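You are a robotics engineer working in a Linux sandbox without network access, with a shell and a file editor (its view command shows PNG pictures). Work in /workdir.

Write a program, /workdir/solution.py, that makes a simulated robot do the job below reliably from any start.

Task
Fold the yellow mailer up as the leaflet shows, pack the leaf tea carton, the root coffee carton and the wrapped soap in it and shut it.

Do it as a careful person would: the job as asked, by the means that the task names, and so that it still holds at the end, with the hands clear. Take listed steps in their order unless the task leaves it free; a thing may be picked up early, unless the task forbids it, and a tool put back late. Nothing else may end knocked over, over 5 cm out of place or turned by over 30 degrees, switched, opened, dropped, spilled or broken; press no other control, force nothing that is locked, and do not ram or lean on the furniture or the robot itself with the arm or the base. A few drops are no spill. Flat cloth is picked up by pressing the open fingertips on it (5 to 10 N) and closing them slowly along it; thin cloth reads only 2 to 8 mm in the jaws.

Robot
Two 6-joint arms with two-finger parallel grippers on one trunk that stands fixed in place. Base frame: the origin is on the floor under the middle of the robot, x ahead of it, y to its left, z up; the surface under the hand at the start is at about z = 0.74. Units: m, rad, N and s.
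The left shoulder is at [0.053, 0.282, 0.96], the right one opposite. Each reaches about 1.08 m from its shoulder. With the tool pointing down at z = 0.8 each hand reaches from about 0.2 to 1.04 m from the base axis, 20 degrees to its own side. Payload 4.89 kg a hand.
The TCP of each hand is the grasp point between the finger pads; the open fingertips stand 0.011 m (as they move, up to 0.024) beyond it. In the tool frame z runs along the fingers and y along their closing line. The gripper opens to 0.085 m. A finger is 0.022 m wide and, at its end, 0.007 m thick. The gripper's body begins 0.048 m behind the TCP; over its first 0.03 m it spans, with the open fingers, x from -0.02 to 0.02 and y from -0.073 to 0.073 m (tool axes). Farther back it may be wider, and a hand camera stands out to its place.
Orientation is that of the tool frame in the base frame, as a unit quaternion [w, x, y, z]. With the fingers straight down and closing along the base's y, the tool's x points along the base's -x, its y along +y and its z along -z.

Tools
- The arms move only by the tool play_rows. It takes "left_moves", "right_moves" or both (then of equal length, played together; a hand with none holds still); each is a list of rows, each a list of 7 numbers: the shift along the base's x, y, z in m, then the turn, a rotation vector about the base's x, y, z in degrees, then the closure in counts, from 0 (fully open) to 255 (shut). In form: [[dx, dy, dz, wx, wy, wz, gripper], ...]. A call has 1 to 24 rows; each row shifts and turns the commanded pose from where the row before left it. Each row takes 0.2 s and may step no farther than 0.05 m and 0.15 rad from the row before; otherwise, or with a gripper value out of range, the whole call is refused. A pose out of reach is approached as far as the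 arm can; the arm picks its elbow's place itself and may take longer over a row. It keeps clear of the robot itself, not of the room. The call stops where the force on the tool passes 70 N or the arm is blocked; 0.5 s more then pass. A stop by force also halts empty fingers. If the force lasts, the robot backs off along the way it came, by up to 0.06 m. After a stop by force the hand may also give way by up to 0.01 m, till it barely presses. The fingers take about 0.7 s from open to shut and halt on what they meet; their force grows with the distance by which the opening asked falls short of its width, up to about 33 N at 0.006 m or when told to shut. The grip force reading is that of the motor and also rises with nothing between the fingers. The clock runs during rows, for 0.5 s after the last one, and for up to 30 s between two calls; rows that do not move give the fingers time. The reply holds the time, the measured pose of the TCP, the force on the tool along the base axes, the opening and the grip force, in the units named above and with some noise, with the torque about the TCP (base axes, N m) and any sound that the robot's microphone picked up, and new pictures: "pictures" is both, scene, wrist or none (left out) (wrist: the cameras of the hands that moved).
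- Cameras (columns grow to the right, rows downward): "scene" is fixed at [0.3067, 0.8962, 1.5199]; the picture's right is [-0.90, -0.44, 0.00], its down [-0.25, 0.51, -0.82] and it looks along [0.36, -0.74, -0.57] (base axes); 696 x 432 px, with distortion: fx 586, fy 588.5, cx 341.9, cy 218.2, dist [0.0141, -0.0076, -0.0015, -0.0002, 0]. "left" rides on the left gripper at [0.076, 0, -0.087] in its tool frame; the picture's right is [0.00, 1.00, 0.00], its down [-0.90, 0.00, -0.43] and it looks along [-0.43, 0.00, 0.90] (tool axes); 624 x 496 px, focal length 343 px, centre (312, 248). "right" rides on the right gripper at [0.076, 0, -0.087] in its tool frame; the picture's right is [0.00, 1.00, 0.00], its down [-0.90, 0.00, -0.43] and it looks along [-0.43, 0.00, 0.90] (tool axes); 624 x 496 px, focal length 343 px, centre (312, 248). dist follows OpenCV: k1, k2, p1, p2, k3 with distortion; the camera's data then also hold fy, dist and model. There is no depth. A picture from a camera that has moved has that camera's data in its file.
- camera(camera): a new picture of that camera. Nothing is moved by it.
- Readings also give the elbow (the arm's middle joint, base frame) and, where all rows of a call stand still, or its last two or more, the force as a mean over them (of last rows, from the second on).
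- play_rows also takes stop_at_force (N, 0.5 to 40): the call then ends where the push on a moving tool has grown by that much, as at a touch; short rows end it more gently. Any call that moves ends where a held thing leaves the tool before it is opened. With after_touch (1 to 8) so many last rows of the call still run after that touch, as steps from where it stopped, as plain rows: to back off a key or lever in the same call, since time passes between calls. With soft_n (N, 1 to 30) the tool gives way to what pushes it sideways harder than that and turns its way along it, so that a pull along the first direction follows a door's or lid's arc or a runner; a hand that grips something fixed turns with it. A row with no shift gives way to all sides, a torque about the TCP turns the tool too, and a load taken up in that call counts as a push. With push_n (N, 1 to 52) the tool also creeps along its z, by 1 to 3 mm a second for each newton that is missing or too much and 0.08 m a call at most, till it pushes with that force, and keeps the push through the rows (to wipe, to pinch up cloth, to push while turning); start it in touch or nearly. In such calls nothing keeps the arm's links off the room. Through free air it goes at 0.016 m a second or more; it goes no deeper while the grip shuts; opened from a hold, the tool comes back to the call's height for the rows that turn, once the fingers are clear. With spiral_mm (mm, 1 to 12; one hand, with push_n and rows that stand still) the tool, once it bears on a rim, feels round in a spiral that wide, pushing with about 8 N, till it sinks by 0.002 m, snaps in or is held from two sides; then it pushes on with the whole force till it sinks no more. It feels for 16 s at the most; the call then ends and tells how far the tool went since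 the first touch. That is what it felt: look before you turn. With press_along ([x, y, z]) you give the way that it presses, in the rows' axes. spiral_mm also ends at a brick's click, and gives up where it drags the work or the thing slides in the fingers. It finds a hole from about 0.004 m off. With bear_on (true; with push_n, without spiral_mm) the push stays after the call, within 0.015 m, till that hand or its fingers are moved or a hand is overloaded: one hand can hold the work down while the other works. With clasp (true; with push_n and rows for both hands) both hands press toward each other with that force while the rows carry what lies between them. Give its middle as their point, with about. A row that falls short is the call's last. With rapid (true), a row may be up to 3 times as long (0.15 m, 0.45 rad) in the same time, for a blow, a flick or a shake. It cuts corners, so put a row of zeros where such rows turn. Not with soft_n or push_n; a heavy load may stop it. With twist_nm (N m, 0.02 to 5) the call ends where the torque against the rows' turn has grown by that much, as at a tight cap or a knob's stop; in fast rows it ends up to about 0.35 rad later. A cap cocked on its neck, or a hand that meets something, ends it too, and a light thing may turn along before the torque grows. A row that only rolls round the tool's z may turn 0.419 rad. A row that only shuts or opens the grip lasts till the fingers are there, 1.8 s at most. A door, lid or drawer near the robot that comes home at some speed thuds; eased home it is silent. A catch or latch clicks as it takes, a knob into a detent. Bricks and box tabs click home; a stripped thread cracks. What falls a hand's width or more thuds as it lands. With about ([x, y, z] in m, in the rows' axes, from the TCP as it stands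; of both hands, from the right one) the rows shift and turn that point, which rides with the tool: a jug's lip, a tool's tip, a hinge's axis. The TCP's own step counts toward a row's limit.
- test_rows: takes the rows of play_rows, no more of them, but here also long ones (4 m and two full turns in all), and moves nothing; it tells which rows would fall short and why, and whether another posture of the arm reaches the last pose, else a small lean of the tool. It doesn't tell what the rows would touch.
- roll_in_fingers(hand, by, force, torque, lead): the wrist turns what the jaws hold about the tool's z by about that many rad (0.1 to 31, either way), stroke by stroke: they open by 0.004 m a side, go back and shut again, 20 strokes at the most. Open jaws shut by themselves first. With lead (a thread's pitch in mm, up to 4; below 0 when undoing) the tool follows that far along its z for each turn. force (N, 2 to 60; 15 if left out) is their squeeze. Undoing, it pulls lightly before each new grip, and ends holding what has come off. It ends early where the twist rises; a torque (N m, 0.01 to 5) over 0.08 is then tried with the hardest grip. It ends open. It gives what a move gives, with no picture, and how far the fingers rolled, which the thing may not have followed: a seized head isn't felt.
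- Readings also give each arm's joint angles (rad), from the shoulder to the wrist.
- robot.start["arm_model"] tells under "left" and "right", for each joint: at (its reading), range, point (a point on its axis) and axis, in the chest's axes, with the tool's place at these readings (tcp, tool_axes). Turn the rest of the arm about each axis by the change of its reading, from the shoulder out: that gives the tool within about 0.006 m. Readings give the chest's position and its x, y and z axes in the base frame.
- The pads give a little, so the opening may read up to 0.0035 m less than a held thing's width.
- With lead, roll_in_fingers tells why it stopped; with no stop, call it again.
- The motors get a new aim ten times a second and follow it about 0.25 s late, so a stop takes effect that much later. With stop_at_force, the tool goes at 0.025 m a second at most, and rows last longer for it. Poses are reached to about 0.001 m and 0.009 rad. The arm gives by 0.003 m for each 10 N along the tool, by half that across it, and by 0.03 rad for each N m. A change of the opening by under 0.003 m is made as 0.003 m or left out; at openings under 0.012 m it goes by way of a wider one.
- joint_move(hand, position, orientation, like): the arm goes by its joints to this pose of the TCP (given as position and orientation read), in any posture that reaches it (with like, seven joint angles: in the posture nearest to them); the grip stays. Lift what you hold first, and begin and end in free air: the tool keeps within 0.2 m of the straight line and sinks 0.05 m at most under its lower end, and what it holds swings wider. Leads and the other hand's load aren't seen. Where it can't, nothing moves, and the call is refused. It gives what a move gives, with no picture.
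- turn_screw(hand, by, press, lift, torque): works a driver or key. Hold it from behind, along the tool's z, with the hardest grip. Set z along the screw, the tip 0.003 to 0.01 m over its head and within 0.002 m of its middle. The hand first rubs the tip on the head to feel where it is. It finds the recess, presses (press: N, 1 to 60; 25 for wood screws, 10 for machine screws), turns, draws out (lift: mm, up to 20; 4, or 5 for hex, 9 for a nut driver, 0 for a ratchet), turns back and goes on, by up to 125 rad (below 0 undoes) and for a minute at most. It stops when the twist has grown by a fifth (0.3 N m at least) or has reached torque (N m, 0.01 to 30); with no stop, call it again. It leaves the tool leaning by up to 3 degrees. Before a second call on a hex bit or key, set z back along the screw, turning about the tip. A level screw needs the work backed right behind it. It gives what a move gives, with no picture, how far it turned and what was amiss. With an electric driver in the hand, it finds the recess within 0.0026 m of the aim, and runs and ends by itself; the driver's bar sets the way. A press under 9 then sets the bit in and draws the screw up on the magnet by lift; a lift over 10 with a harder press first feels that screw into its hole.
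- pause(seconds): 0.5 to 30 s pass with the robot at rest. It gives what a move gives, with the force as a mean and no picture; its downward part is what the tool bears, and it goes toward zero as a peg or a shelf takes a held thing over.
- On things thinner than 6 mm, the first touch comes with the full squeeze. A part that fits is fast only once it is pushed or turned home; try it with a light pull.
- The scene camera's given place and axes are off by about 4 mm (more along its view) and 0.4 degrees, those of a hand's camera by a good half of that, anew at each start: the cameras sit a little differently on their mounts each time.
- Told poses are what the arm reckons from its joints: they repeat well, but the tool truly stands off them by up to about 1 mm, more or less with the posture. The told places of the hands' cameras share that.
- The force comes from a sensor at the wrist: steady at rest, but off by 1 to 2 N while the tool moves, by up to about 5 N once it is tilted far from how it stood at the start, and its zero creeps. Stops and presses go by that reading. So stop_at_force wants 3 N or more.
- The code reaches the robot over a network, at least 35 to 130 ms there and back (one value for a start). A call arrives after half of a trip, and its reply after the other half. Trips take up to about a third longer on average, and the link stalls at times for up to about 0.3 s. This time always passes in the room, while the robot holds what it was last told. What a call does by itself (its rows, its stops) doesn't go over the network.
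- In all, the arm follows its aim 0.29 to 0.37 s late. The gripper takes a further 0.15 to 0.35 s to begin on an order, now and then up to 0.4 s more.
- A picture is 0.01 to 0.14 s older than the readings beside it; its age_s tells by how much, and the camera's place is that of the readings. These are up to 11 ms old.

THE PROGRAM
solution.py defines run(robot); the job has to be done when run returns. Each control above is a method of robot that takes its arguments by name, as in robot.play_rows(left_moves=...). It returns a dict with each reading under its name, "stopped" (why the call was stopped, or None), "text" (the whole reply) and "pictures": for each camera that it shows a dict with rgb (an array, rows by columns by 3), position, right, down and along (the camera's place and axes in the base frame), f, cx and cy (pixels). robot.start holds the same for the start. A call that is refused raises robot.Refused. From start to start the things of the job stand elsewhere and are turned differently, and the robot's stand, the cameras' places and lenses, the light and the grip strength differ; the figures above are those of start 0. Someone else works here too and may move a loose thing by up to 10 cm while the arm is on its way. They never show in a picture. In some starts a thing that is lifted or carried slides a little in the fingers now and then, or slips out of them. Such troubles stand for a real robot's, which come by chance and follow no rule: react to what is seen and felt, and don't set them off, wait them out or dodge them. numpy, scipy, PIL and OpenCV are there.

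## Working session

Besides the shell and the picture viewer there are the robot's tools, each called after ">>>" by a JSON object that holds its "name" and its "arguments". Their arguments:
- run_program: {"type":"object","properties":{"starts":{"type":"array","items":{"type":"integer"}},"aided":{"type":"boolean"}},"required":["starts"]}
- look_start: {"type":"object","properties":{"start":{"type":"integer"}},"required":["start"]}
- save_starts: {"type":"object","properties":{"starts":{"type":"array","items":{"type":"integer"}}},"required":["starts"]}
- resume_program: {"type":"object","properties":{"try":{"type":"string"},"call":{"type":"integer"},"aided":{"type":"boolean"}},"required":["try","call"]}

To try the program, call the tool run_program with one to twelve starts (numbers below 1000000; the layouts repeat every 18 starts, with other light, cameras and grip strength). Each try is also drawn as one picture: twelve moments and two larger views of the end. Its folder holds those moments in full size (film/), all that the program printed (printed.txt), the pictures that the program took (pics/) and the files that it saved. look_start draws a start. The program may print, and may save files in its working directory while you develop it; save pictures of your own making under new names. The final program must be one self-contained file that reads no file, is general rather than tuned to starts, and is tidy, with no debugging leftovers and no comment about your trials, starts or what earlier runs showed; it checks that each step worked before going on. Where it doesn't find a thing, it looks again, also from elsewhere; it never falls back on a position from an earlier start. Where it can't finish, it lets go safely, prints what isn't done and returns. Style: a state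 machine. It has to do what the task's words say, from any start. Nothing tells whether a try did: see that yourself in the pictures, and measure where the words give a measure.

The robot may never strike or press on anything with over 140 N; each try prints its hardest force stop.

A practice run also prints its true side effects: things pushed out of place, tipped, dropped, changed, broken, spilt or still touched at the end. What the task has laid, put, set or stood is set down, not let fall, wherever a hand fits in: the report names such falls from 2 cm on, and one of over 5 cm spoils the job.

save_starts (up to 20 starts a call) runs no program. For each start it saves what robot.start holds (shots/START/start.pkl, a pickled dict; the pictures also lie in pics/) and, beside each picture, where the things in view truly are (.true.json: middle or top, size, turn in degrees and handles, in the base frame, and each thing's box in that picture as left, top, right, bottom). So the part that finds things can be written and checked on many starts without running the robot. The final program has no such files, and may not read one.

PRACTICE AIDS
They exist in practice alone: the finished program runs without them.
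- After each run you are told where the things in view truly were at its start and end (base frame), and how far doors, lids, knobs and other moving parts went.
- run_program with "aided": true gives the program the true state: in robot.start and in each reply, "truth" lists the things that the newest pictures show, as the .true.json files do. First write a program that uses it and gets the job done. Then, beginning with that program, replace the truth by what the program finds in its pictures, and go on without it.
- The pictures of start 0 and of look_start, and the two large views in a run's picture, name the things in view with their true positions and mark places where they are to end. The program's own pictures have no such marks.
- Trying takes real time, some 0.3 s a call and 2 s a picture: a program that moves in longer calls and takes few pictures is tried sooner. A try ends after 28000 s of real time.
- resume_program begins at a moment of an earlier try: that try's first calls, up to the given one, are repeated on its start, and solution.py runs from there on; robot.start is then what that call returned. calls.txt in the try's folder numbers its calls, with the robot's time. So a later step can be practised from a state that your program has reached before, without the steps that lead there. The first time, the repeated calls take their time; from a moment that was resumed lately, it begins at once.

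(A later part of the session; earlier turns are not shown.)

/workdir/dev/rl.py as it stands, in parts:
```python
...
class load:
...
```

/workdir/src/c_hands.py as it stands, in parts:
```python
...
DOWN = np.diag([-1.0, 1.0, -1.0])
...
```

```bash
cd /workdir && cat src/d_strokes.py && cat dev/debug.py && cat dev/f.sh && cat dev/sum.sh
```

```text
# ---------------------------------------------------------------- strokes
# Poses in the mailer's frame. s is the side of the hand (1 left, -1 right) and u a distance toward that side.
# The pads grip the card too well to slide on it, so each stroke follows the arc of the panel that it folds.

ROLL_X = -10    # where along a side wall the hand rolls it in


def lookout(s):
    """From here the hand's camera sees the whole mailer."""
    return Pose(vec(0, s * 230, 160), sideways(s, 20), 85)


def stand_by(s, axes, width):
    """Room to turn the hand, beside the mailer."""
    return Pose(vec(-40, s * 220, 150), axes, width)


def overhead(y, x=0, z=280):
    """From here the hand's camera looks down on the goods."""
    return Pose(vec(x, y, z), DOWN, 85)


def on_base(x, y, axes, width):
    """Fingertips just touching the card where it lies on the table."""
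    return Pose(vec(x, y, CARD + PAD_HALF * abs(axes[2, 0]) + (width / 2 + PAD_END) * abs(axes[2, 1])), axes, width)


def pinning(s):
    """Shut fingers on the base, off its middle, clear of the walls."""
    return on_base(5, s * 36, splayed(s, 5, 10), 0)


def on_front_wall():
    """Both fingertips just touching the top of the front wall."""
    return Pose(vec(-HALF_DEPTH, 0, HEIGHT), leaning(6), 85)


def on_side_wall(s, u):
    """Both fingertips just touching the top of a rolled side wall."""
    return Pose(vec(-12, s * (u - PAD_HALF * sin(18)), 65 + PAD_HALF * cos(18)), sideways(s, 18), 60)


def behind_wall(end, angle, radius, y, axes):
    """Shut fingertips on the outer face of the back (end 1) or front (end -1) wall, folded by angle."""
    along, inward = vec(end * cos(angle), 0, sin(angle)), vec(-end * sin(angle), 0, cos(angle))
    stand_off = CARD / 2 + PAD_HALF * abs(axes[:, 0] @ inward) + PAD_END * abs(axes[:, 1] @ inward)
    return Pose(vec(end * HALF_DEPTH, y, CARD / 2) + radius * along - stand_off * inward, axes, 0)


def behind_lid(s, angle, u=78):
    """Shut fingers as a rod behind the flat lid and back wall, folded by angle."""
    return Pose(vec(HALF_DEPTH + 122 * cos(angle), s * u, 122 * sin(angle)), sideways(s, 25), 0)


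def ear_strokes(s, end):
    """The way in that sweeps an ear round against its wall, and the way out."""
    def at(inside, u, z, axes=splayed(s, 52, 8)):
        return Pose(vec(end * (HALF_DEPTH - inside), s * u, z), axes, 0)

    steep = splayed(s, 48, 14 if end > 0 else 0)
    return ([at(-50, 175, 35), at(-50, 125, 25), at(-10, 128, 25), at(14, 128, 25), at(30, 112, 25), at(34, 97, 27),
             at(36, 82, 30, steep), at(18, 66, 32, steep)], [at(33, 82, 30, steep), at(30, 175, 35)])


def upright_stroke(s, end):
    """Brings a wall that has leant out upright again: the front by a push, the back by a pinch across the
    wing's crease, which also lays the wing flat, out of the side wall's way."""
    if end < 0:
        return [Pose(vec(x, s * u, 50), splayed(s, 52, 8), 0)
                for x, u in ((-100, 150), (-100, 75), (-66, 75), (-66, 75), (-90, 75), (-90, 175))]
    astride = Pose(vec(HALF_DEPTH - 1, s * 74, 126), sideways(s, 35), 85)
    beside = astride.shifted(y=s * 100, z=20)
    return [beside, beside, astride, *[astride.opened(width) for width in (50, 20, 0, 0, 0, 0, 0, 0, 0, 50, 50, 50)],
            beside.opened(50)]


def inner_pad(s, x, u, z, outward, forward, width):
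    """The pose that has the end of the inner finger's pad at x, u, z."""
    return Pose(vec(x, s * (u + width / 2 * cos(outward)), z - width / 2 * sin(outward)),
                splayed(s, outward, forward), width)


def raise_side_stroke(s):
    """Reaches under the overhanging side panel and stands it up."""
    def under(angle, x, gap, outward, forward, width=0):
        u, z = HALF_WIDTH + 104 * cos(angle) + gap * sin(angle), CARD / 2 + 104 * sin(angle) - gap * cos(angle)
        return inner_pad(s, x, u, z, outward, forward, width)

    return ([Pose(vec(-90, s * 200, 70), leaning(45), 0), under(0, -80, 42, 0, 45), under(0, -38, 42, 0, 45)]
            + [under(angle, -38, 28 - 0.3 * angle, 0.9 * angle, 45) for angle in range(0, 61, 6)]
            + [under(65, -25, 7, 50, 30), under(70, ROLL_X, 6, 45, 8), under(70, ROLL_X, 6, 45, 8, 30)]
            + [under(angle, ROLL_X, 6, 80 - angle / 2, 8, 60) for angle in range(70, 91, 5)])


def regain_side_stroke(s):
    """Stands up a side wall that is partly rolled and has sprung back, with the outer finger."""
    def behind(angle, outward=50, width=85, radius=48):
        u, z = HALF_WIDTH + radius * cos(angle) + 2 * sin(angle), radius * sin(angle)
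        return inner_pad(s, ROLL_X, u - width * cos(outward), z + width * sin(outward), outward, 8, width)

    return ([behind(32, radius=130)] + [behind(angle) for angle in range(30, 91, 6)]
            + [behind(90, 37, 54), behind(90, 15, 50), behind(90, 0, 48)])


def roll_side_stroke(s, start):
    """Rolls the inner wall over the ears from the angle start on, the jaws coming down astride the side wall."""
    def over(angle):
        radius = np.interp(angle, [0, 90, 150], [41, 42, 53])
        gap = np.interp(angle, [0, 60], [6, CARD / 2])
        u = np.interp(angle, [90, 180], [HALF_WIDTH, 92.2]) - radius * sin(angle) + gap * cos(angle)
        return inner_pad(s, ROLL_X, u, 63 + radius * cos(angle) + gap * sin(angle), max(0, 35 - 0.27 * angle), 8,
                         60 if angle < 105 else min(60, 102 - u))

    return [over(angle) for angle in (*range(start, 121, 10), *range(125, 161, 5))]


def on_wing(s, angle):
    """The near finger on the outside of a wing folded by angle; toward 160 the far one backs the lid."""
    corner, radius = (vec(-FINGER, 6), 47) if angle < 54 else (vec(-PAD_END, 0), 36.8) if angle < 90 else (vec(0, 0), 32.1)
    x = HALF_DEPTH - radius * sin(angle) + CARD / 2 * cos(angle) - corner[0]
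    u = LID_HALF + radius * cos(angle) + CARD / 2 * sin(angle) - corner[1] + PAD_HALF * sin(15)
    width = np.interp(angle, [110, 160], [42, HALF_DEPTH + CARD / 2 - x])
    return Pose(vec(x + width / 2, s * u, 118), sideways(s, 15), width)


def on_flap(s, angle, radius, width):
    """Jaws round the flap of the upright lid, folded by angle."""
    return Pose(vec(HALF_DEPTH - radius * sin(angle), s * 30, HEIGHT + LID + radius * cos(angle)),
                turn(y=-angle) @ sideways(s, 80), width)


def astride_flap(s, rise):
    """One finger on the lid, raised by rise, and one on the flap, which is bent in further as the lid sinks."""
    bend = np.interp(rise, [42, 55, 72, 85, 90], [115, 100, 74, 58, 46])
    slope, lean = bend - rise, max(0, bend / 2 - rise)
    crease = vec(HALF_DEPTH - LID * cos(rise), s * 10, HEIGHT + LID * sin(rise))
    corner, radius = (vec(-FINGER, 0, 6), 45) if slope < -36 else (vec(-PAD_END, 0, 0), 34.7) if slope < 0 else (0, 30)
    pad = crease - radius * vec(cos(slope), 0, sin(slope)) + CARD / 2 * vec(-sin(slope), 0, cos(slope)) - corner
    jaw_line, lid_normal = vec(cos(lean), 0, sin(lean)), vec(sin(rise), 0, cos(rise))
    width = max(34, (CARD / 2 + (crease - pad) @ lid_normal) / (jaw_line @ lid_normal))
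    return Pose(pad + jaw_line * width / 2, turn(y=-lean) @ sideways(s, 90), width)


def on_lid(s, rise, lean=0, width=60):
    """The far finger alone on the lid, raised by rise."""
    pad = vec(HALF_DEPTH, s * 10, HEIGHT) + turn(y=rise) @ vec(-74, 0, CARD / 2)
    return Pose(pad - width / 2 * vec(cos(lean), 0, sin(lean)), turn(y=-lean) @ sideways(s, 90), width)


# ================================================================ DEBUG LAYER
import pickle, glob, traceback, sys
np.set_printoptions(precision=1,suppress=True,linewidth=200)
class Spy:
    def __init__(s,robot):
        s.r=robot; s.start=robot.start; s.Refused=robot.Refused; s.T={}; s.meta=[]; s.clock=robot.start['clock']; s.n=0; s.f=open('log.txt','w'); s.fits=[]; s.states={}
    def log(s,*a): print(f'{s.clock:.0f}s #{s.n}',*a,file=s.f,flush=True)
    def __getattr__(s,name):
        def call(**k):
            r=getattr(s.r,name)(**k); s.n+=1; s.clock=r.get('clock',s.clock)
            if name in('play_rows','pause'):
                s.T={}; st=[f for f in traceback.extract_stack() if 'solution' in f.filename and not f.name.startswith(('move','call','pause','wrapped'))][-1]
                odd=[l for l in r['text'].split('\n') if not (l.startswith(('clock','left_','right_','chest','stops so')) or 'joints allow' in l)]
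                H=s.job.hands; old=H.reply; H.reply=r
                s.log('  mv',f'{st.name}:{st.lineno}',*[f'{h[0].upper()}{H.tip(h)} F{H.force(h)} w{H.width(h):.1f}'+(f" g{r[h+'_gripper_force']}" if r[h+'_gripper_force']>2 else '') for h in HANDS if h+'_moves' in k or name=='pause'],*['!!'+o[:110] for o in odd]); H.reply=old
            if name=='camera':
                p=r['pictures'][k['camera']]; p['id']=len(s.meta)
                s.meta.append(dict({a:b for a,b in p.items() if a!='rgb'},camera=k['camera'],sum=int(p['rgb'].sum()),truth=r.get('truth'),text=r['text']))
                for t in r.get('truth') or []: s.T[t['name'].replace('yellow mailer ','').replace('lid wing','wing').replace('tuck ','')]=t
            return r
        return call
    def true_place(s):
        T=s.T; ref={'front wall':(-54,0),'back wall':(54,0),'left outer wall':(0,98.3),'right outer wall':(0,-98.3)}
        ab=[(p,T[n]['pivot'][:2]) for n,p in ref.items() if n in T]+([((0,0),T['yellow mailer']['centre'][:2])] if 'yellow mailer' in T else [])
        if len(ab)<2: return vec(*np.array(ab[0][1])*1000,T['yellow mailer']['yaw']+90) if 'yellow mailer' in T else vec(np.nan,np.nan,np.nan)
        a=np.array([x[0] for x in ab]); b=np.array([x[1] for x in ab])*1000; da=a-a.mean(0); db=b-b.mean(0)
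        th=np.degrees(np.arctan2((da[:,0]*db[:,1]-da[:,1]*db[:,0]).sum(),(da*db).sum()))
        if 'yellow mailer' in T: t0=T['yellow mailer']['yaw']+90; th=np.clip(th,t0-.5,t0+.5)
        return vec(*(b.mean(0)-turn(z=th)[:2,:2]@a.mean(0)),th)
    def dump(s):
        j=s.job; pickle.dump(dict(meta=s.meta,fits=s.fits,mounts=j.eyes.mounts,table=j.eyes.table_rgb),open('data.pkl','wb')); pickle.dump(s.states,open('jobstate.pkl','wb'))
    def key(s,r): return (round(r['clock'],1),)+tuple(np.round(r['left_position'],2))+tuple(np.round(r['right_position'],2))
_run=run
def run(robot):
    S=Spy(robot); skip=[]
    def patch(cls,name,fn):
        old=getattr(cls,name)
        def wrapped(*a,**k): return fn(old,*a,**k)
        setattr(cls,name,wrapped)
    def init(old,j,r):
        old(j,r); S.job=j
        if robot.start['clock']>0:
            for f in sorted(glob.glob('/workdir/runs/*/jobstate.pkl')):
                d=pickle.load(open(f,'rb')).get(S.key(robot.start))
                if d:
                    j.__dict__.update(d['job']); j.goods={g:d['goods'][g.name] for g in GOODS if g.name in d['goods']}; j.hands.frame=d['frame']; j.hands.aim={h:Pose(*p) for h,p in d['aim'].items()}
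                    j.eyes.mounts,j.eyes.table_rgb=d['eyes']; skip[:]=d['done']; S.n=d['n']
            print('restored',skip[-1:])
    patch(Job,'__init__',init)
    g=globals(); fm=g['fit_mailer']; fg=g['find_good']; mf=g['measure_fold']
    def caller(): return '/'.join(f.name for f in traceback.extract_stack() if 'solution' in f.filename and f.name in Job.__dict__ and f.name!='_fit_mailer')
    def fit_mailer_(views,place,folds,loose=()):
        f=fm(views,place,folds,loose); t=S.true_place()
        S.fits.append(('fit',caller(),[v.picture['id'] for v in views],np.array(place),dict(folds),list(loose),t))
        S.log('FIT',caller(),f.values[:3],'err',f.values[:3]-t,f'share {f.share:.2f}','moved',f.values[:3]-place,*[f"{n}={v:.0f}({S.T.get(n,{}).get('now')})" for n,v in zip(loose,f.values[3:])]); return f
    def find_good_(views,good,middle,span,floor=0.0,least_score=1.32):
        p=fg(views,good,middle,span,floor,least_score); t=S.T.get(good.name); t=t and vec(*np.array(t['centre'][:2])*1000,t['yaw'])
        S.fits.append(('good',caller(),[v.picture['id'] for v in views],good.name,np.array(middle),span,floor,t))
        S.log('GOOD',caller().split('/')[-1],good.name.split()[1],p,'local',None if p is None else S.job._in_mailer_frame(p),f'score {S.score:.2f}','z',S.T.get(good.name,{}).get('centre',[0,0,0])[2],'err',None if p is None or t is None else vec(*(p-t)[:2],wrap(p[2]-t[2],180))); return p
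    def measure_fold_(views,place,folds,name):
        a=mf(views,place,folds,name); S.log('FOLD',name,a,'true',S.T.get(name,{}).get('now'))
        S.fits.append(('fold',caller(),[v.picture['id'] for v in views],np.array(place),dict(folds),name,S.T.get(name,{}).get('now'))); return a
    sg=g['spot_good']; ex=g['explained']
    def spot_good_(*a): r=sg(*a); S.score=r[0]; return r
    def explained_(*a):
        e=ex(*a)
        if e<0.95: S.log('EXPLAINED',round(e,3))
        return e
    g.update(spot_good=spot_good_,explained=explained_,fit_mailer=fit_mailer_,find_good=find_good_,measure_fold=measure_fold_)
    def note(old,H,r): old(H,r); S.last=S.n
    patch(Hands,'_note',note)
    for st in State:
        def state(old,j,st=st):
            if st.name in skip: return list(State)[list(State).index(st)+1]
            try: out=old(j)
            except StepFailed as e:
                S.log('FAILED',st.name,e)
                if STOP_ON_FAIL: j.eyes.look(); raise SystemExit
                raise
            S.log('DONE',st.name,'resume at',S.last,' '.join(f"{''.join(w[0] for w in n.split()).upper()}={t['now']:.0f}" for n,t in sorted(S.T.items()) if n in PANELS and abs(t.get('now',0))>1))
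            import copy
            S.states[S.key(j.hands.reply)]=copy.deepcopy(dict(job={k:v for k,v in j.__dict__.items() if k not in('hands','eyes','views','goods','finished','missed')},goods={g.name:p for g,p in j.goods.items()},frame=j.hands.frame,aim={h:tuple(p) for h,p in j.hands.aim.items()},eyes=(j.eyes.mounts,j.eyes.table_rgb),done=[s.name for s in list(State)[:list(State).index(st)+1]],n=S.last)); S.dump()
            if st.name==STOP_AFTER: raise SystemExit
            return out
        if hasattr(Job,st.name.lower()): patch(Job,st.name.lower(),state)
    def experiment():
        j=Job(S); st=robot.start
        for f in sorted(glob.glob('/workdir/runs/*/calls.txt')):   # find the try that this moment belongs to
            d=f[:-9]
            try:
                D=pickle.load(open(d+'data.pkl','rb')); J=list(pickle.load(open(d+'jobstate.pkl','rb')).items())
            except Exception: continue
            sc=[m for m in D['meta'] if m['camera']=='scene']
            if 'cam' not in S.__dict__: S.cam=j.eyes.look('scene')[0].picture['position']
            J=[v for k,v in J if k[0]<=st['clock']+1]
            if sc and J and np.allclose(sc[0]['position'],S.cam,atol=1e-4): got=J[-1]
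        j.__dict__.update(got['job']); j.goods={g:got['goods'][g.name] for g in GOODS}; j.eyes.mounts,j.eyes.table_rgb=got['eyes']
        j.eyes.look(); j.hands.frame=S.true_place(); j.folds.update({n:t['now'] for n,t in S.T.items() if n in PANELS and abs(t['now'])>2}); j._fit_mailer(j.eyes.look(),j.place,0.2)
        def angles(tag,*names,cams=CAMERAS):
            j.eyes.look(*cams); H=j.hands
            print(tag,*[f"{''.join(w[0] for w in n.split()).upper()}={S.T[n]['now']:.0f}" for n in names if n in S.T],'|',*[f'{h[0].upper()}{H.tip(h)} F{H.force(h).round()} w{H.width(h):.1f}'.replace('  ',' ') for h in HANDS],file=S.out,flush=True)
        S.out=open('out.txt','w'); EXPERIMENT(j,S,angles)
    try: experiment() if 'EXPERIMENT' in g else _run(S)
    except SystemExit: pass
    finally: S.dump()
f () 
{ 
    awk -v a=$2 -v b=$3 '{n=substr($2,2)+0} n>=a&&n<=b' runs/$1/log.txt | sed 's/  */ /g; s/\[ /[/g; s/; the commanded.*//' | cut -c1-${4:-170}
}
g(){ grep -h "GOOD\|INJECT\|FAILED\|DONE\|_draw_clear\|!!" runs/$1/log.txt | sed 's/  */ /g; s/\[ /[/g; s/; the commanded.*//; s/\[[^]]*\] local//; s/_find_good//' | cut -c1-${2:-130}; }
#!/bin/bash
# sum.sh RUN : failures and last state of each start
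for d in /workdir/runs/$(printf %03d $1)_start*; do echo "== ${d##*/}"; grep -h "FAILED" $d/log.txt | cut -c1-170; grep -h "DONE" $d/log.txt | tail -${2:-1} | cut -c1-190; done
```

```bash
cd /workdir && cat src/b_vision.py
```

```text
# ---------------------------------------------------------------- seeing

SURE_MATCH = 1.32   # the score of a good that lies flat and face up
POOR_MATCH = 0.8    # ... and of one that lies any other way
FARTHEST = 1180     # nothing beyond this is within reach


class View:
    """A picture and the camera that took it."""

    def __init__(self, camera, picture, mount, table_rgb=None):
        self.camera = camera
        self.picture = picture
        self.mount = mount      # the camera's shift and turn on its mount, in its own axes
        self.table_rgb = table_rgb
        self.rgb = cv2.GaussianBlur(np.asarray(picture["rgb"], np.float32), (0, 0), 0.7)

    def project(self, points, mount=None):
        """Pixels of table-frame points."""
        picture, mount = self.picture, self.mount if mount is None else mount
        axes = np.array([picture["right"], picture["down"], picture["along"]])
        position = 1000 * np.array(picture["position"]) - TABLE_TOP
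        local = ((points - position) @ axes.T - mount[:3]) @ turn(*mount[3:])
        x, y = (np.clip(local[..., i] / np.maximum(local[..., 2], 1), -20, 20) for i in (0, 1))
        k1, k2, p1, p2, k3 = picture.get("dist", np.zeros(5))
        r2 = np.minimum(x * x + y * y, 1.5)
        radial = 1 + r2 * (k1 + r2 * (k2 + r2 * k3))
        x, y = (x * radial + 2 * p1 * x * y + p2 * (r2 + 2 * x * x),
                y * radial + 2 * p2 * x * y + p1 * (r2 + 2 * y * y))
        return np.stack([picture["f"] * x + picture["cx"], picture.get("fy", picture["f"]) * y + picture["cy"]], -1)

    def sample(self, image, points, outside=np.nan):
        """Values of an image of this view at a 2-D array of table-frame points."""
        pixels = self.project(points).astype(np.float32)
        return cv2.remap(image.astype(np.float32), pixels, None, cv2.INTER_LINEAR, borderValue=(outside,) * 3)

    def cover(self, faces):
        """Mask of the pixels that the faces cover."""
        mask = np.zeros(self.rgb.shape[:2], np.uint8)
        for face in faces:
            cv2.fillPoly(mask, [np.round(16 * self.project(face)).astype(np.int32)], 1, shift=4)
        return mask

    def on_silhouette(self, faces):
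        """Which of the faces' points lie on their silhouette and in the picture."""
        cover = cv2.morphologyEx(self.cover(faces), cv2.MORPH_CLOSE, np.ones((7, 7), np.uint8))
        core = cv2.erode(cover, np.ones((5, 5), np.uint8))
        return self.sample(core, np.vstack(faces)[None], outside=1)[0] < 0.5

    @cached_property
    def yellow(self):
        r, g, b = cv2.split(self.rgb)
        return (np.minimum(r, g) - b > 0.29 * np.maximum(r, g) + 2) & (g < 1.08 * r)

    def coloured(self, colour):
        """Mask of a colour, judged against the grey of the table."""
        r, g, b = cv2.split(self.rgb / self.table_rgb)
        if colour == "green":
            return (g > 1.13 * r + 0.02) & (g > 1.2 * b)
        if colour == "brown":
            return (r > 1.18 * g + 0.02) & (r - g > 0.8 * (g - b))
        if colour == "cream":
            warmth = np.interp(self.rgb[..., 1], [180, 225], [1.09, 0.95])     # glare bleaches it
            return (r > warmth * b) & (r > 0.94 * g) & (r < 1.16 * g) & ~self.yellow
        return (np.maximum(r, b) < 1.15 * g) & (np.minimum(r, b) > 0.85 * g) & (g < 1.35)


def edge_distance(mask):
    """Signed distance in pixels from the mask's edge, positive outside."""
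    inside, outside = (cv2.distanceTransform(m.astype(np.uint8), cv2.DIST_L2, 5) for m in (mask, ~mask))
    return cv2.GaussianBlur(np.where(mask, 0.5 - inside, outside - 0.5), (0, 0), 1.0)


def grid(xs, ys, z):
    return np.stack(np.meshgrid(xs, ys, [z], indexing="ij"), -1)[:, :, 0]


class Fit(NamedTuple):
    values: np.ndarray
    doubt: np.ndarray   # standard deviation of each value
    share: float        # part of the silhouette that lies on edges of the masks


def fit_silhouette(views, masks, faces_of, start, spread, mount_of=lambda view, values: None):
    """Adjust values, from start, till the silhouette of faces_of(values) lies on the edges of the masks.

    Hidden parts of the silhouette are outliers and drop out as the tolerance narrows. The masks may be
    a little fat or thin; that is fitted too.
    """
    fields = [edge_distance(mask) for mask in masks]
    start, spread = np.append(start, 0.0), np.append(spread, 0.3)
    values = start.copy()

    def misses(trial, chosen):
        points = np.vstack(faces_of(trial[:-1]))
        return trial[-1] + np.concatenate([
            ndimage.map_coordinates(field, view.project(points[keep], mount_of(view, trial)).T[::-1],
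                                    order=1, mode="nearest")
            for view, field, keep in zip(views, fields, chosen)])

    for tolerance in (16, 12, 8, 6, 4, 3, 2.5, 2.5):
        faces = faces_of(values[:-1])
        chosen = [view.on_silhouette(faces) for view in views]
        for _ in range(2):
            miss = misses(values, chosen)
            slopes = np.array([misses(values + nudge, chosen) - miss for nudge in 0.1 * np.eye(len(values))]) / 0.1
            weighted = slopes * np.maximum(1 - (miss / tolerance) ** 2, 0) ** 2 * (2.5 / tolerance) ** 2
            covariance = np.linalg.inv(weighted @ slopes.T + np.diag(spread ** -2))
            values = values - covariance @ (weighted @ miss + (values - start) / spread ** 2)
    share = np.sum(np.abs(miss) < 2) / max(len(miss), 1)
    return Fit(values[:-1], np.sqrt(np.diag(covariance))[:-1], share)


def search_mailer(views, folds, around, span, swing):
    """The place, within span mm and swing degrees of around, at which most of the mailer is seen as yellow."""
    faces = mailer_faces(vec(0, 0, 0), folds)
    points = np.vstack([face.mean(0) + 0.85 * (face[::8] - face.mean(0)) for face in faces])
    for shifts, turns in ((np.arange(-span, span + 1, 20), np.arange(-swing, swing + 1, 10)),
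                          (np.arange(-15, 16, 5), np.arange(-7.5, 8, 2.5))):
        spots, yaws = grid(around[0] + shifts, around[1] + shifts, 0).reshape(-1, 1, 3), around[2] + turns
        scores = np.array([sum(view.sample(view.yellow, spots + points @ turn(z=yaw).T, 0).mean(1) for view in views)
                           for yaw in yaws])
        best_yaw, best_spot = np.unravel_index(scores.argmax(), scores.shape)
        around = vec(*spots[best_spot, 0, :2], yaws[best_yaw])
    return around


def fit_mailer(views, place, folds, loose=()):
    """Fit the mailer's place, followed by the angles of the loose creases."""
    def faces_of(values):
        return mailer_faces(values[:3], {**folds, **dict(zip(loose, values[3:]))})

    return fit_silhouette(views, [view.yellow for view in views], faces_of,
                          [*place, *(folds.get(name, 0) for name in loose)], [30, 30, 15] + [15] * len(loose))


def explained(views, faces):
    """The part of the yellow on and adjoining the faces that they account for."""
    inside = total = 0
    for view in views:
        cover = cv2.dilate(view.cover(faces), np.ones((9, 9), np.uint8)) > 0
        patches, _ = ndimage.label(ndimage.binary_opening(view.yellow))
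        adjoining = np.isin(patches, patches[cover & (patches > 0)])
        inside, total = inside + np.sum(adjoining & cover), total + np.sum(adjoining)
    return inside / max(total, 1)


def calibrate(views, place):
    """Fit the flat blank's place, followed by how each camera sits on its mount."""
    def mount_of(view, values):
        return values[3:-1].reshape(-1, 6)[CAMERAS.index(view.camera)]

    return fit_silhouette(views, [view.yellow for view in views], lambda values: mailer_faces(values, {}),
                          [*place] + [0] * 6 * len(CAMERAS), [30, 30, 15] + [3, 3, 5, 0.3, 0.3, 0.3] * len(CAMERAS),
                          mount_of)


def likeliest_folds(views, place, folds, changes):
    """The change of crease angles that explains the yellow in the views best; the smallest one on a tie."""
    def score(change):
        faces = mailer_faces(place, {**folds, **change})
        agreement = sum(np.sum(view.yellow[view.cover(faces) > 0] - 0.35) for view in views)
        return agreement - 2 * sum(abs(angle - folds.get(name, 0)) for name, angle in change.items())

    return max(changes, key=score)


def measure_fold(views, place, folds, name):
    """The angle of one crease."""
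    rough = likeliest_folds(views, place, folds, [{name: angle} for angle in range(-30, 131, 10)])[name]
    return likeliest_folds(views, place, folds, [{name: rough + more} for more in range(-8, 9, 2)])[name]


def measure_folds(views, place, folds, locked):
    """The angles of all creases but the locked ones. The three of a side wall are first tried together."""
    folds = dict(folds)
    for hand in HANDS:
        if f"{hand} outer wall" not in locked:
            shapes = [side_folds(hand, outer, roll) for outer in range(0, 91, 15) for roll in range(0, 181, 30)]
            folds.update(likeliest_folds(views, place, folds, shapes))
    for name in PANELS:
        if name not in locked:
            folds[name] = measure_fold(views, place, folds, name)
    return folds


def spot_good(view, good, middle, span, floor):
    """Best match of a good's top in a square of the table: (score, place)."""
    cell = 2.0
    xs, ys = (centre + np.arange(-span - 60, span + 60, cell) for centre in middle[:2])
    plane = grid(xs, ys, floor + good.height)
    body, yellow, table = (view.sample(mask, plane, 0)
                           for mask in (view.coloured(good.colour), view.yellow, view.coloured("grey")))
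    window = np.arange(-56, 57, cell)
    best = (-np.inf, None)
    for yaw in range(-180, 180, 10):
        x, y, _ = np.moveaxis(seen_from(grid(window, window, 0), (0, 0, yaw)), -1, 0)
        beyond = np.maximum(np.abs(x) - good.length / 2, np.abs(y) - good.width / 2)
        from_flower = np.hypot(x + 0.3 * good.length, y)
        flower, face, ring = (mask.astype(np.float32) / mask.sum() for mask in (
            from_flower < 8, (beyond < 0) & (from_flower > 13), (beyond > 2) & (beyond < 14)))
        score = (cv2.filter2D(body, -1, face - 0.7 * ring) + cv2.filter2D(table, -1, 0.3 * ring)
                 + cv2.filter2D(yellow, -1, 0.4 * flower - face + 0.3 * ring))
        score[xs > FARTHEST] = 0
        i, j = np.unravel_index(score.argmax(), score.shape)
        if score[i, j] > best[0]:
            best = score[i, j], vec(xs[i], ys[j], yaw)
    return best


def find_good(views, good, middle, span, floor=0.0, least_score=SURE_MATCH):
    """The place of a good within span of middle, or None."""
    score, place, view = max(((*spot_good(view, good, middle, span, floor), view) for view in views),
                             key=lambda match: match[0])
    if score < least_score:
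        return None
    top = good.faces(place, floor)[0]
    printed = view.cover([top.mean(0) + 0.85 * (top - top.mean(0))]) > 0
    mask = view.coloured(good.colour) | printed | (view.yellow & (view.cover([top]) > 0))
    mask = cv2.morphologyEx(mask.astype(np.uint8), cv2.MORPH_CLOSE, np.ones((5, 5), np.uint8)) > 0
    return fit_silhouette([view], [mask], lambda values: good.faces(values, floor), place, [5, 5, 10]).values


class Eyes:
    """The cameras, with what has been learnt of their mounts and of the table's colour in them."""

    def __init__(self, robot):
        self.robot = robot
        self.mounts = {camera: np.zeros(6) for camera in CAMERAS}
        self.table_rgb = {camera: np.ones(3, np.float32) for camera in CAMERAS}

    def look(self, *cameras):
        return [View(camera, self.robot.camera(camera=camera)["pictures"][camera],
                     self.mounts[camera], self.table_rgb[camera]) for camera in cameras or CAMERAS]

    def learn(self, views, place):
        """Calibrate on views of the flat blank, those views included; returns the blank's place."""
        fit = calibrate(views, place)
        if fit.share < 0.6:
            raise StepFailed("the views of the blank do not agree")
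        around = placed(grid(np.arange(0, 200, 5), np.arange(-300, 301, 5), 0), (*fit.values[:2], 0))
        for camera, mount in zip(CAMERAS, fit.values[3:].reshape(-1, 6)):
            self.mounts[camera][:] = mount
            colours = np.vstack([view.sample(view.rgb, around)[view.sample(view.yellow, around) == 0]
                                 for view in views if view.camera == camera])
            if len(colours):
                self.table_rgb[camera][:] = np.median(colours, axis=0)
        return fit.values[:3]
```

```bash
cd /workdir && . dev/f.sh && f 042_start25 290 330 230; ls runs/042_start25; sed -n 305,325p runs/042_start25/calls.txt | cut -c1-200
```

```text
466s #290 mv sd:1543 L[-3.8 105. 90.8] F[-1.1 -1.1 0.8] w39.1
466s #290 INJECT leaf tea carton -5 104 80 0
467s #291 mv _carry:1087 L[-3.8 105. 90.8] F[-1.3 -1.2 0.7] w39.1
467s #291 FAILED PACK the leaf tea carton slipped out of the fingers
471s #292 mv let_go:1407 L[-24.6 220.9 159.4] F[-0.3 -1.2 0.8] w39.1
473s #293 mv let_go:1407 R[-3.2 -288.8 193.3] F[-1.4 0.4 3.4] w85.1
477s #294 mv _observe:830 L[2.1 230.6 161.3] F[-6.2 -2.1 0.9] w85.1 R[-1.8 -231.5 160.5] F[-1.3 -0.3 3.5] w85.1
477s #297 FIT take_stock/_observe [671.8 -25.7 0.3] err [0.5 -0.4 0. ] share 0.88 moved [0.6 -1. 0. ] back wall=90(None) front wall=88(None)
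477s #297 FOLD front wall 88 true None
477s #297 FOLD back wall 90 true None
477s #297 FOLD lid 0 true None
477s #297 FOLD flap -2 true -0.0
477s #297 FOLD left front ear 88 true 89.5
477s #297 FOLD left back ear 88 true 89.5
477s #297 FOLD left wing -2 true -1.1
477s #297 FOLD left outer wall 90 true 89.6
477s #297 FOLD left wall top 90 true 83.4
477s #297 FOLD left inner wall 90 true 95.9
477s #297 FOLD right front ear 88 true 89.5
477s #297 FOLD right back ear 88 true 89.5
477s #297 FOLD right wing 8 true 9.5
477s #297 FOLD right outer wall 90 true 89.6
477s #297 FOLD right wall top 90 true 83.2
477s #297 FOLD right inner wall 90 true 96.1
482s #298 mv _find_good:992 L[2. 261. 281.6] F[-1.2 0.1 -0.3] w85.1
482s #299 GOOD _find_good tea None local None score 1.24 z 0.75 err None
488s #300 mv _find_good:992 R[-1.7 -261.4 280.2] F[0. 0.4 -0.1] w85.1
488s #301 GOOD _find_good tea None local None score 0.67 z 0.75 err None
492s #302 mv _find_good:992 L[-13.4 1.3 141.4] F[-0.4 0. 0.4] w85.1
492s #303 GOOD _find_good tea None local None score 1.18 z 0.75 err None
498s #304 mv _find_good:992 L[-76.2 401.3 280.9] F[-0.4 -0.5 0.3] w85.1
498s #305 GOOD _find_good tea None local None score 1.09 z 0.75 err None
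502s #306 mv _find_good:992 R[-82.3 -400.1 280.4] F[0.4 1. 0.4] w85.1
502s #307 GOOD _find_good tea None local None score 0.65 z 0.75 err None
502s #307 GOOD _find_good tea [664.5 116.4 -183.7] local [-6.5 142.2 -4. ] score 0.39 z 0.75 err [1.5 -1.6 -0.7]
509s #309 mv _grip:1032 L[-5.2 141.7 231.1] F[-4.1 -1.1 0.9] w85.1
510s #310 mv _grip:1033 L[-5.6 141.8 56.4] F[-3.9 -0.9 1. ] w85.1
510s #311 GOOD _grip tea [664. 116.2 -182.8] local [-7.1 141.9 -3.1] score 1.05 z 0.75 err [1. -1.8 0.2]
513s #312 mv _grip:1037 L[-5.9 141.5 11.9] F[-3.5 -1.6 1.7] w85.1
514s #313 mv _grip:1038 L[-6.5 142.4 11.7] F[-4.3 -1.6 0.2] w74.5 g5.5
515s #314 mv _carry:1087 L[-6.5 142.4 43.9] F[-3.7 -0.7 0.1] w74.5 g5.4
520s #315 mv _carry:1087 L[-9.5 241.9 44.8] F[0.3 -1.3 0.6] w74.5 g5.2
523s #316 mv _carry:1087 L[109.9 221.8 38.7] F[1.2 -0.2 8.1] w74.5 g5.8
524s #317 mv _carry:1087 L[110.7 220.8 36.4] F[0.9 1.3 1.9] w74.5 g5.6 !!stopped in row 2 (left hand): the force on the tool changed by as much as was asked
525s #318 mv _carry:1087 L[108.4 221.6 43.3] F[1.5 0.9 1.2] w74.5 g5.4
525s #318 FAILED PACK something is in the way of the leaf tea carton
529s #319 mv _carry:1087 L[-10.4 240. 43.7] F[-0.5 -1.3 1.2] w74.5 g5.0
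532s #320 mv _carry:1087 L[-7.2 140.5 35.2] F[-4.1 -0.4 1. ] w74.5 g5.6
534s #321 mv _carry:1087 L[-7.2 140.7 11.6] F[-4.2 -1.1 0.6] w74.5 g5.4
536s #322 mv _set_down:1112 L[-17.4 141. 100.6] F[-3.9 -0.6 0.6] w80.0
538s #323 mv let_go:1407 R[-82.6 -400.4 352.3] F[0.4 0.6 -0.8] w85.1
542s #324 mv let_go:1407 L[-15.1 220.5 160.1] F[-3.5 -1.5 0.3] w80.0
545s #325 mv _observe:830 L[-7.2 222.5 160.6] F[-5.2 -2. 0.9] w82.8 R[-40.5 -311.1 252. ] F[-1.2 0.9 3.3] w85.1 !!left hand out of reach, approached as far as the arm can: row 12 (row 12: joint 6 at its end (1 is at the shou
547s #326 mv let_go:1407 L[-9.7 228.4 178.2] F[-5. -2.5 1. ] w83.2 !!left hand out of reach, approached as far as the arm can: row 4 (row 4: joint 6 at its end (1 is at the should
549s #327 mv let_go:1407 R[-25.3 -345.8 310.1] F[-1.7 1.3 2.5] w85.1
550s #328 mv _observe:830 L[-8.9 226.8 178.2] F[-4.4 -1.9 0.5] w83.2 R[-23. -337. 298.1] F[-0.7 0.8 2.8] w85.1 !!left hand out of reach, approached as far as the arm can: row 1 (row 1: joint 6 at its end (1 is at the should
552s #329 mv let_go:1407 L[-11.2 232.4 196. ] F[-5.5 -2.4 0.4] w83.2 !!left hand out of reach, approached as far as the arm can: row 4 (row 4: joint 6 at its end (1 is at the should
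554s #330 mv let_go:1407 R[-8.7 -374. 353.7] F[-1.3 0.4 2.5] w85.1
calls.txt
data.pkl
film
film.png
jobstate.pkl
log.txt
pics
printed.txt
solution.py
305 497.6 s camera
306 501.6 s play_rows
307 501.7 s camera
308 504.1 s test_rows
309 508.8 s play_rows
310 510.3 s play_rows
311 510.4 s camera
312 513.1 s play_rows
313 514.2 s play_rows
314 515.4 s play_rows
315 519.5 s play_rows
316 523.3 s play_rows
317 524.5 s play_rows
318 525.4 s play_rows
319 528.8 s play_rows
320 532.3 s play_rows
321 534.0 s play_rows
322 536.0 s play_rows
323 538.3 s play_rows
324 542.0 s play_rows
325 545.1 s play_rows
```

```bash
cd /workdir && cat dev/fake.py | head -120
```

```text
# offline reach / clearance check with a kinematic stand-in for the robot
import sys,glob,traceback; sys.path.insert(0,'dev')
from kin import Kin,pickle
exec(''.join(open(f).read() for f in sorted(glob.glob('src/*.py'))))
def seg(a,b,c,d):
    t=np.linspace(0,1,12)[:,None]; return np.linalg.norm((a+t*(b-a))[:,None]-(c+t*(d-c))[None],axis=2).min()
class Fake:
    Refused=KeyError
    def __init__(s,st,edge):
        s.K={h:Kin(st,h) for h in HANDS}; s.start=dict(st); s.edge=edge/1000; s.q={h:s.K[h].at.copy() for h in HANDS}; s.t=0
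        s.p={h:np.array(st[h+'_position']) for h in HANDS}; s.R={h:DOWN.copy() for h in HANDS}; s.w={h:85 for h in HANDS}; s.worst={}; s.L={}
    def where(s):
        return '/'.join(f'{f.name}:{f.lineno}' for f in traceback.extract_stack() if f.filename=='<string>' and not f.name.startswith('move'))
    def rec(s,k,v,lim):
        if v<lim:
            key=(k,s.where()); s.worst[key]=min(s.worst.get(key,9e9),round(float(v),3))
    def reply(s):
        r={'stopped':None,'text':''}
        for h in HANDS:
            r[h+'_position']=s.p[h]; r[h+'_orientation']=np.roll(Rotation.from_matrix(s.R[h]).as_quat(),1); r[h+'_width']=max(s.w[h],3)/1000; r[h+'_gripper_force']=5; r[h+'_force']=[0,0,-s.p[h][2]*1300]
        return r
    def pause(s,seconds): s.t+=seconds; return s.reply()
    def test_rows(s,**k):
        (n,rows),=k.items(); h=n[:-6]; p,R,q=s.p[h],s.R[h],s.q[h]
        for r in rows:
            for i in range(8):
                p=p+np.array(r[:3])/8; R=turn(*np.array(r[3:6])/8)@R; q,e=s.K[h].ik(p,R,q)
            if e>1e-3: return {'text':'fall short'}
        return {'text':''}
    def play_rows(s,stop_at_force=None,**k):
        n=len(next(iter(k.values()))); s.t+=0.2*n+0.7
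        for i in range(n):
            for m,rows in k.items():
                h=m[:-6]; r=rows[i]; assert np.linalg.norm(r[:3])<0.05 and np.linalg.norm(r[3:6])<8.5,r
                s.p[h]=s.p[h]+r[:3]; s.R[h]=turn(*r[3:6])@s.R[h]; s.w[h]=85.3*(1-r[6]/255)
                q,e=s.K[h].ik(s.p[h],s.R[h],s.q[h],30); s.rec(h+' ik',-e,-1e-3); s.rec(h+' jump',-abs(q-s.q[h]).max(),-0.5); s.q[h]=q
                K=s.K[h]; lim=np.minimum(q-K.rng[:,0],K.rng[:,1]-q); s.rec(h+f' limit{lim.argmin()}',lim.min(),0.2 if lim.argmin()==2 else 0.08); (lim[2]<0.3 and '-v' in sys.argv and print(h,(s.p[h]*1000).round(),s.R[h][:,2].round(2),lim[2].round(2))); s.rec(h+' sing',abs(np.sin(q[4])),0.2)
                p,R,P,A=K.fk(q); w2=p-0.242*R[:,2]
                s.L[h]=[(P[2],P[3],.06),(P[3],P[4],.06),(P[4],w2,.055),(w2,p-0.1*R[:,2],.045),(p+R@[0.08,0,-.1],p+R@[0.08,0,-.1],.03)]
                for nm,c in (('fore',P[3]),('w1',P[4]),('w2',w2)):
                    s.rec(h+' table '+nm,np.hypot(max(0,s.edge-c[0]),max(0,c[2]-0.74))-0.064,0.015)
            if len(s.L)==2 and i%2==0: s.rec('arms',min(seg(a,b,c,d)-r1-r2 for a,b,r1 in s.L['left'] for c,d,r2 in s.L['right']),0.015)
        return s.reply()
def track(self): pass
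def observe(self): self.hands.move_both({hand: [self._unturned(lookout(s))] for hand, s in SIDE.items()})
def confirm(self,e,t): self.folds.update(e); self.hands.clicks+=1; observe(self)
Job._track=track; Job._check_hold=lambda *a:None; Job._observe=observe; Job._confirm=confirm; Job._holds=lambda *a:True; Eyes.look=lambda *a:[]
_pa=Job._push_aside
def pa(j,g): _pa(j,g); j.goods[g]=vec(*placed(vec(5,57*g.slot,0),j.place)[:2],j.place[2])
Job._push_aside=pa
import json
def survey(j):
    pl=j.place; H=j.hands; H.frame=vec(*pl[:2],0)
    for x,u,z,spin in SURVEY_POSES: H.move_both({hand: [Pose(vec(x, s * u, z), turn(z=s * spin) @ DOWN, 85)] for hand, s in SIDE.items()})
    for h,s in SIDE.items():
        st=Pose(vec(-215,s*265,-8),DOWN,0); H.move(h,st.shifted(z=120),st,st.shifted(z=150))
    H.frame=pl
for n in [int(a) for a in sys.argv[1:] if a!='-v']:
    st=pickle.load(open(f'shots/{n}/start.pkl','rb')); T={t['name']:t for f in glob.glob(f'shots/{n}/pics/*.true.json') for t in json.load(open(f))['things']}
    pl=lambda n,o=0:vec(*np.array(T[n]['centre'][:2])*1000,T[n]['yaw']+o)
    edge=648 if n%18 in(1,2,6,8,10,11,14,17) else 598
    r=Fake(st,edge); j=Job(r); j.hands.frame=pl('yellow mailer',90); j.edge=vec(edge,0,0); j.goods={g:pl(g.name) for g in GOODS}
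    j.near='left' if j.place[1]>0 else 'right'; j.far=OTHER[j.near]; survey(j); observe(j); g0=dict(j.goods)
    find_good=lambda v,g,*a,**k:j.goods[g]
    try:
        for state in list(State)[1:-1]: getattr(j,state.name.lower())()
    except StepFailed as e: print('FAIL',e)
    print(n,round(r.t),end='; ')
    for k,v in r.worst.items(): print('    ',k,v)
```

```bash
cd /workdir
ls runs/042_start25/pics | tail -60 | head -30; grep -n "left hand out of reach" runs/042_start25/log.txt | head -2 | cut -c1-400; python3 - <<'E'
import pickle
st=pickle.load(open('shots/25/start.pkl','rb'))
for j in st['arm_model']['left'].get('joints',[]) if isinstance(st['arm_model']['left'],dict) else st['arm_model']['left']: print(j)
E
cat dev/rl.py
```

```text
296_scene.json
296_scene.png
297_left.json
297_left.png
298_right.json
298_right.png
305_scene.json
305_scene.png
306_left.json
306_left.png
307_right.json
307_right.png
309_scene.json
309_scene.png
310_left.json
310_left.png
311_right.json
311_right.png
314_scene.json
314_scene.png
315_left.json
315_left.png
316_right.json
316_right.png
318_left.json
318_left.png
321_left.json
321_left.png
326_scene.json
326_scene.png
78:545s #325   mv _observe:830 L[ -7.2 222.5 160.6] F[-5.2 -2.   0.9] w82.8 R[ -40.5 -311.1  252. ] F[-1.2  0.9  3.3] w85.1 !!left hand out of reach, approached as far as the arm can: row 12 (row 12: joint 6 at its end (1 is at the shou
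79:547s #326   mv let_go:1407 L[ -9.7 228.4 178.2] F[-5.  -2.5  1. ] w83.2 !!left hand out of reach, approached as far as the arm can: row 4 (row 4: joint 6 at its end (1 is at the should
# load a debug run: R=load('33_20'); R.view(i); R.fits
import glob,pickle,json,sys
exec(''.join(open(f).read() for f in sorted(glob.glob('/workdir/src/*.py'))))
np.set_printoptions(precision=2,suppress=True,linewidth=200)
class load:
    def __init__(s,name):
        a=str(name).split('_'); s.dir=glob.glob(f'/workdir/runs/{int(a[0]):03d}_start'+(a[1] if a[1:] else '*'))[0]
        d=pickle.load(open(s.dir+'/data.pkl','rb')); s.__dict__.update(d); s.files=sorted(glob.glob(s.dir+'/pics/*.png'),key=lambda f:int(f.split('/')[-1].split('_')[0])); s.sums=None
    def file(s,i):
        if s.sums is None: s.sums={int(cv2.imread(f).sum()):f for f in s.files}
        return s.sums[s.meta[i]['sum']]
    def view(s,i):
        m=dict(s.meta[i]); m['rgb']=cv2.imread(s.file(i))[...,::-1]; c=m['camera']; return View(c,m,s.mounts[c],s.table[c])
def show(ims,h=330,W=1400,out='/workdir/tmp/a.png'):
    ims=[cv2.resize(im,(int(im.shape[1]*h/im.shape[0]),h),interpolation=cv2.INTER_AREA) for im in ims]; rows=[[]]
    for im in ims:
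        if sum(i.shape[1] for i in rows[-1])+im.shape[1]>W: rows.append([])
        rows[-1].append(im)
    rows=[np.hstack(r) for r in rows]; w=max(r.shape[1] for r in rows)
    cv2.imwrite(out,np.vstack([np.pad(r,((0,0),(0,w-r.shape[1]),(0,0))) for r in rows])[...,::-1])
def draw(v,place,folds,crop=True):
    im=np.ascontiguousarray(v.picture['rgb']).copy(); F=mailer_faces(place,folds)
    c,_=cv2.findContours(v.yellow.astype(np.uint8),cv2.RETR_LIST,cv2.CHAIN_APPROX_NONE); cv2.drawContours(im,c,-1,(0,0,255),1)
    c,_=cv2.findContours(v.cover(F),cv2.RETR_LIST,cv2.CHAIN_APPROX_NONE); cv2.drawContours(im,c,-1,(255,0,0),1)
    ys,xs=np.nonzero(v.cover(F))
    return im[max(0,ys.min()-15):ys.max()+15,max(0,xs.min()-15):xs.max()+15] if crop and len(ys) else im
```

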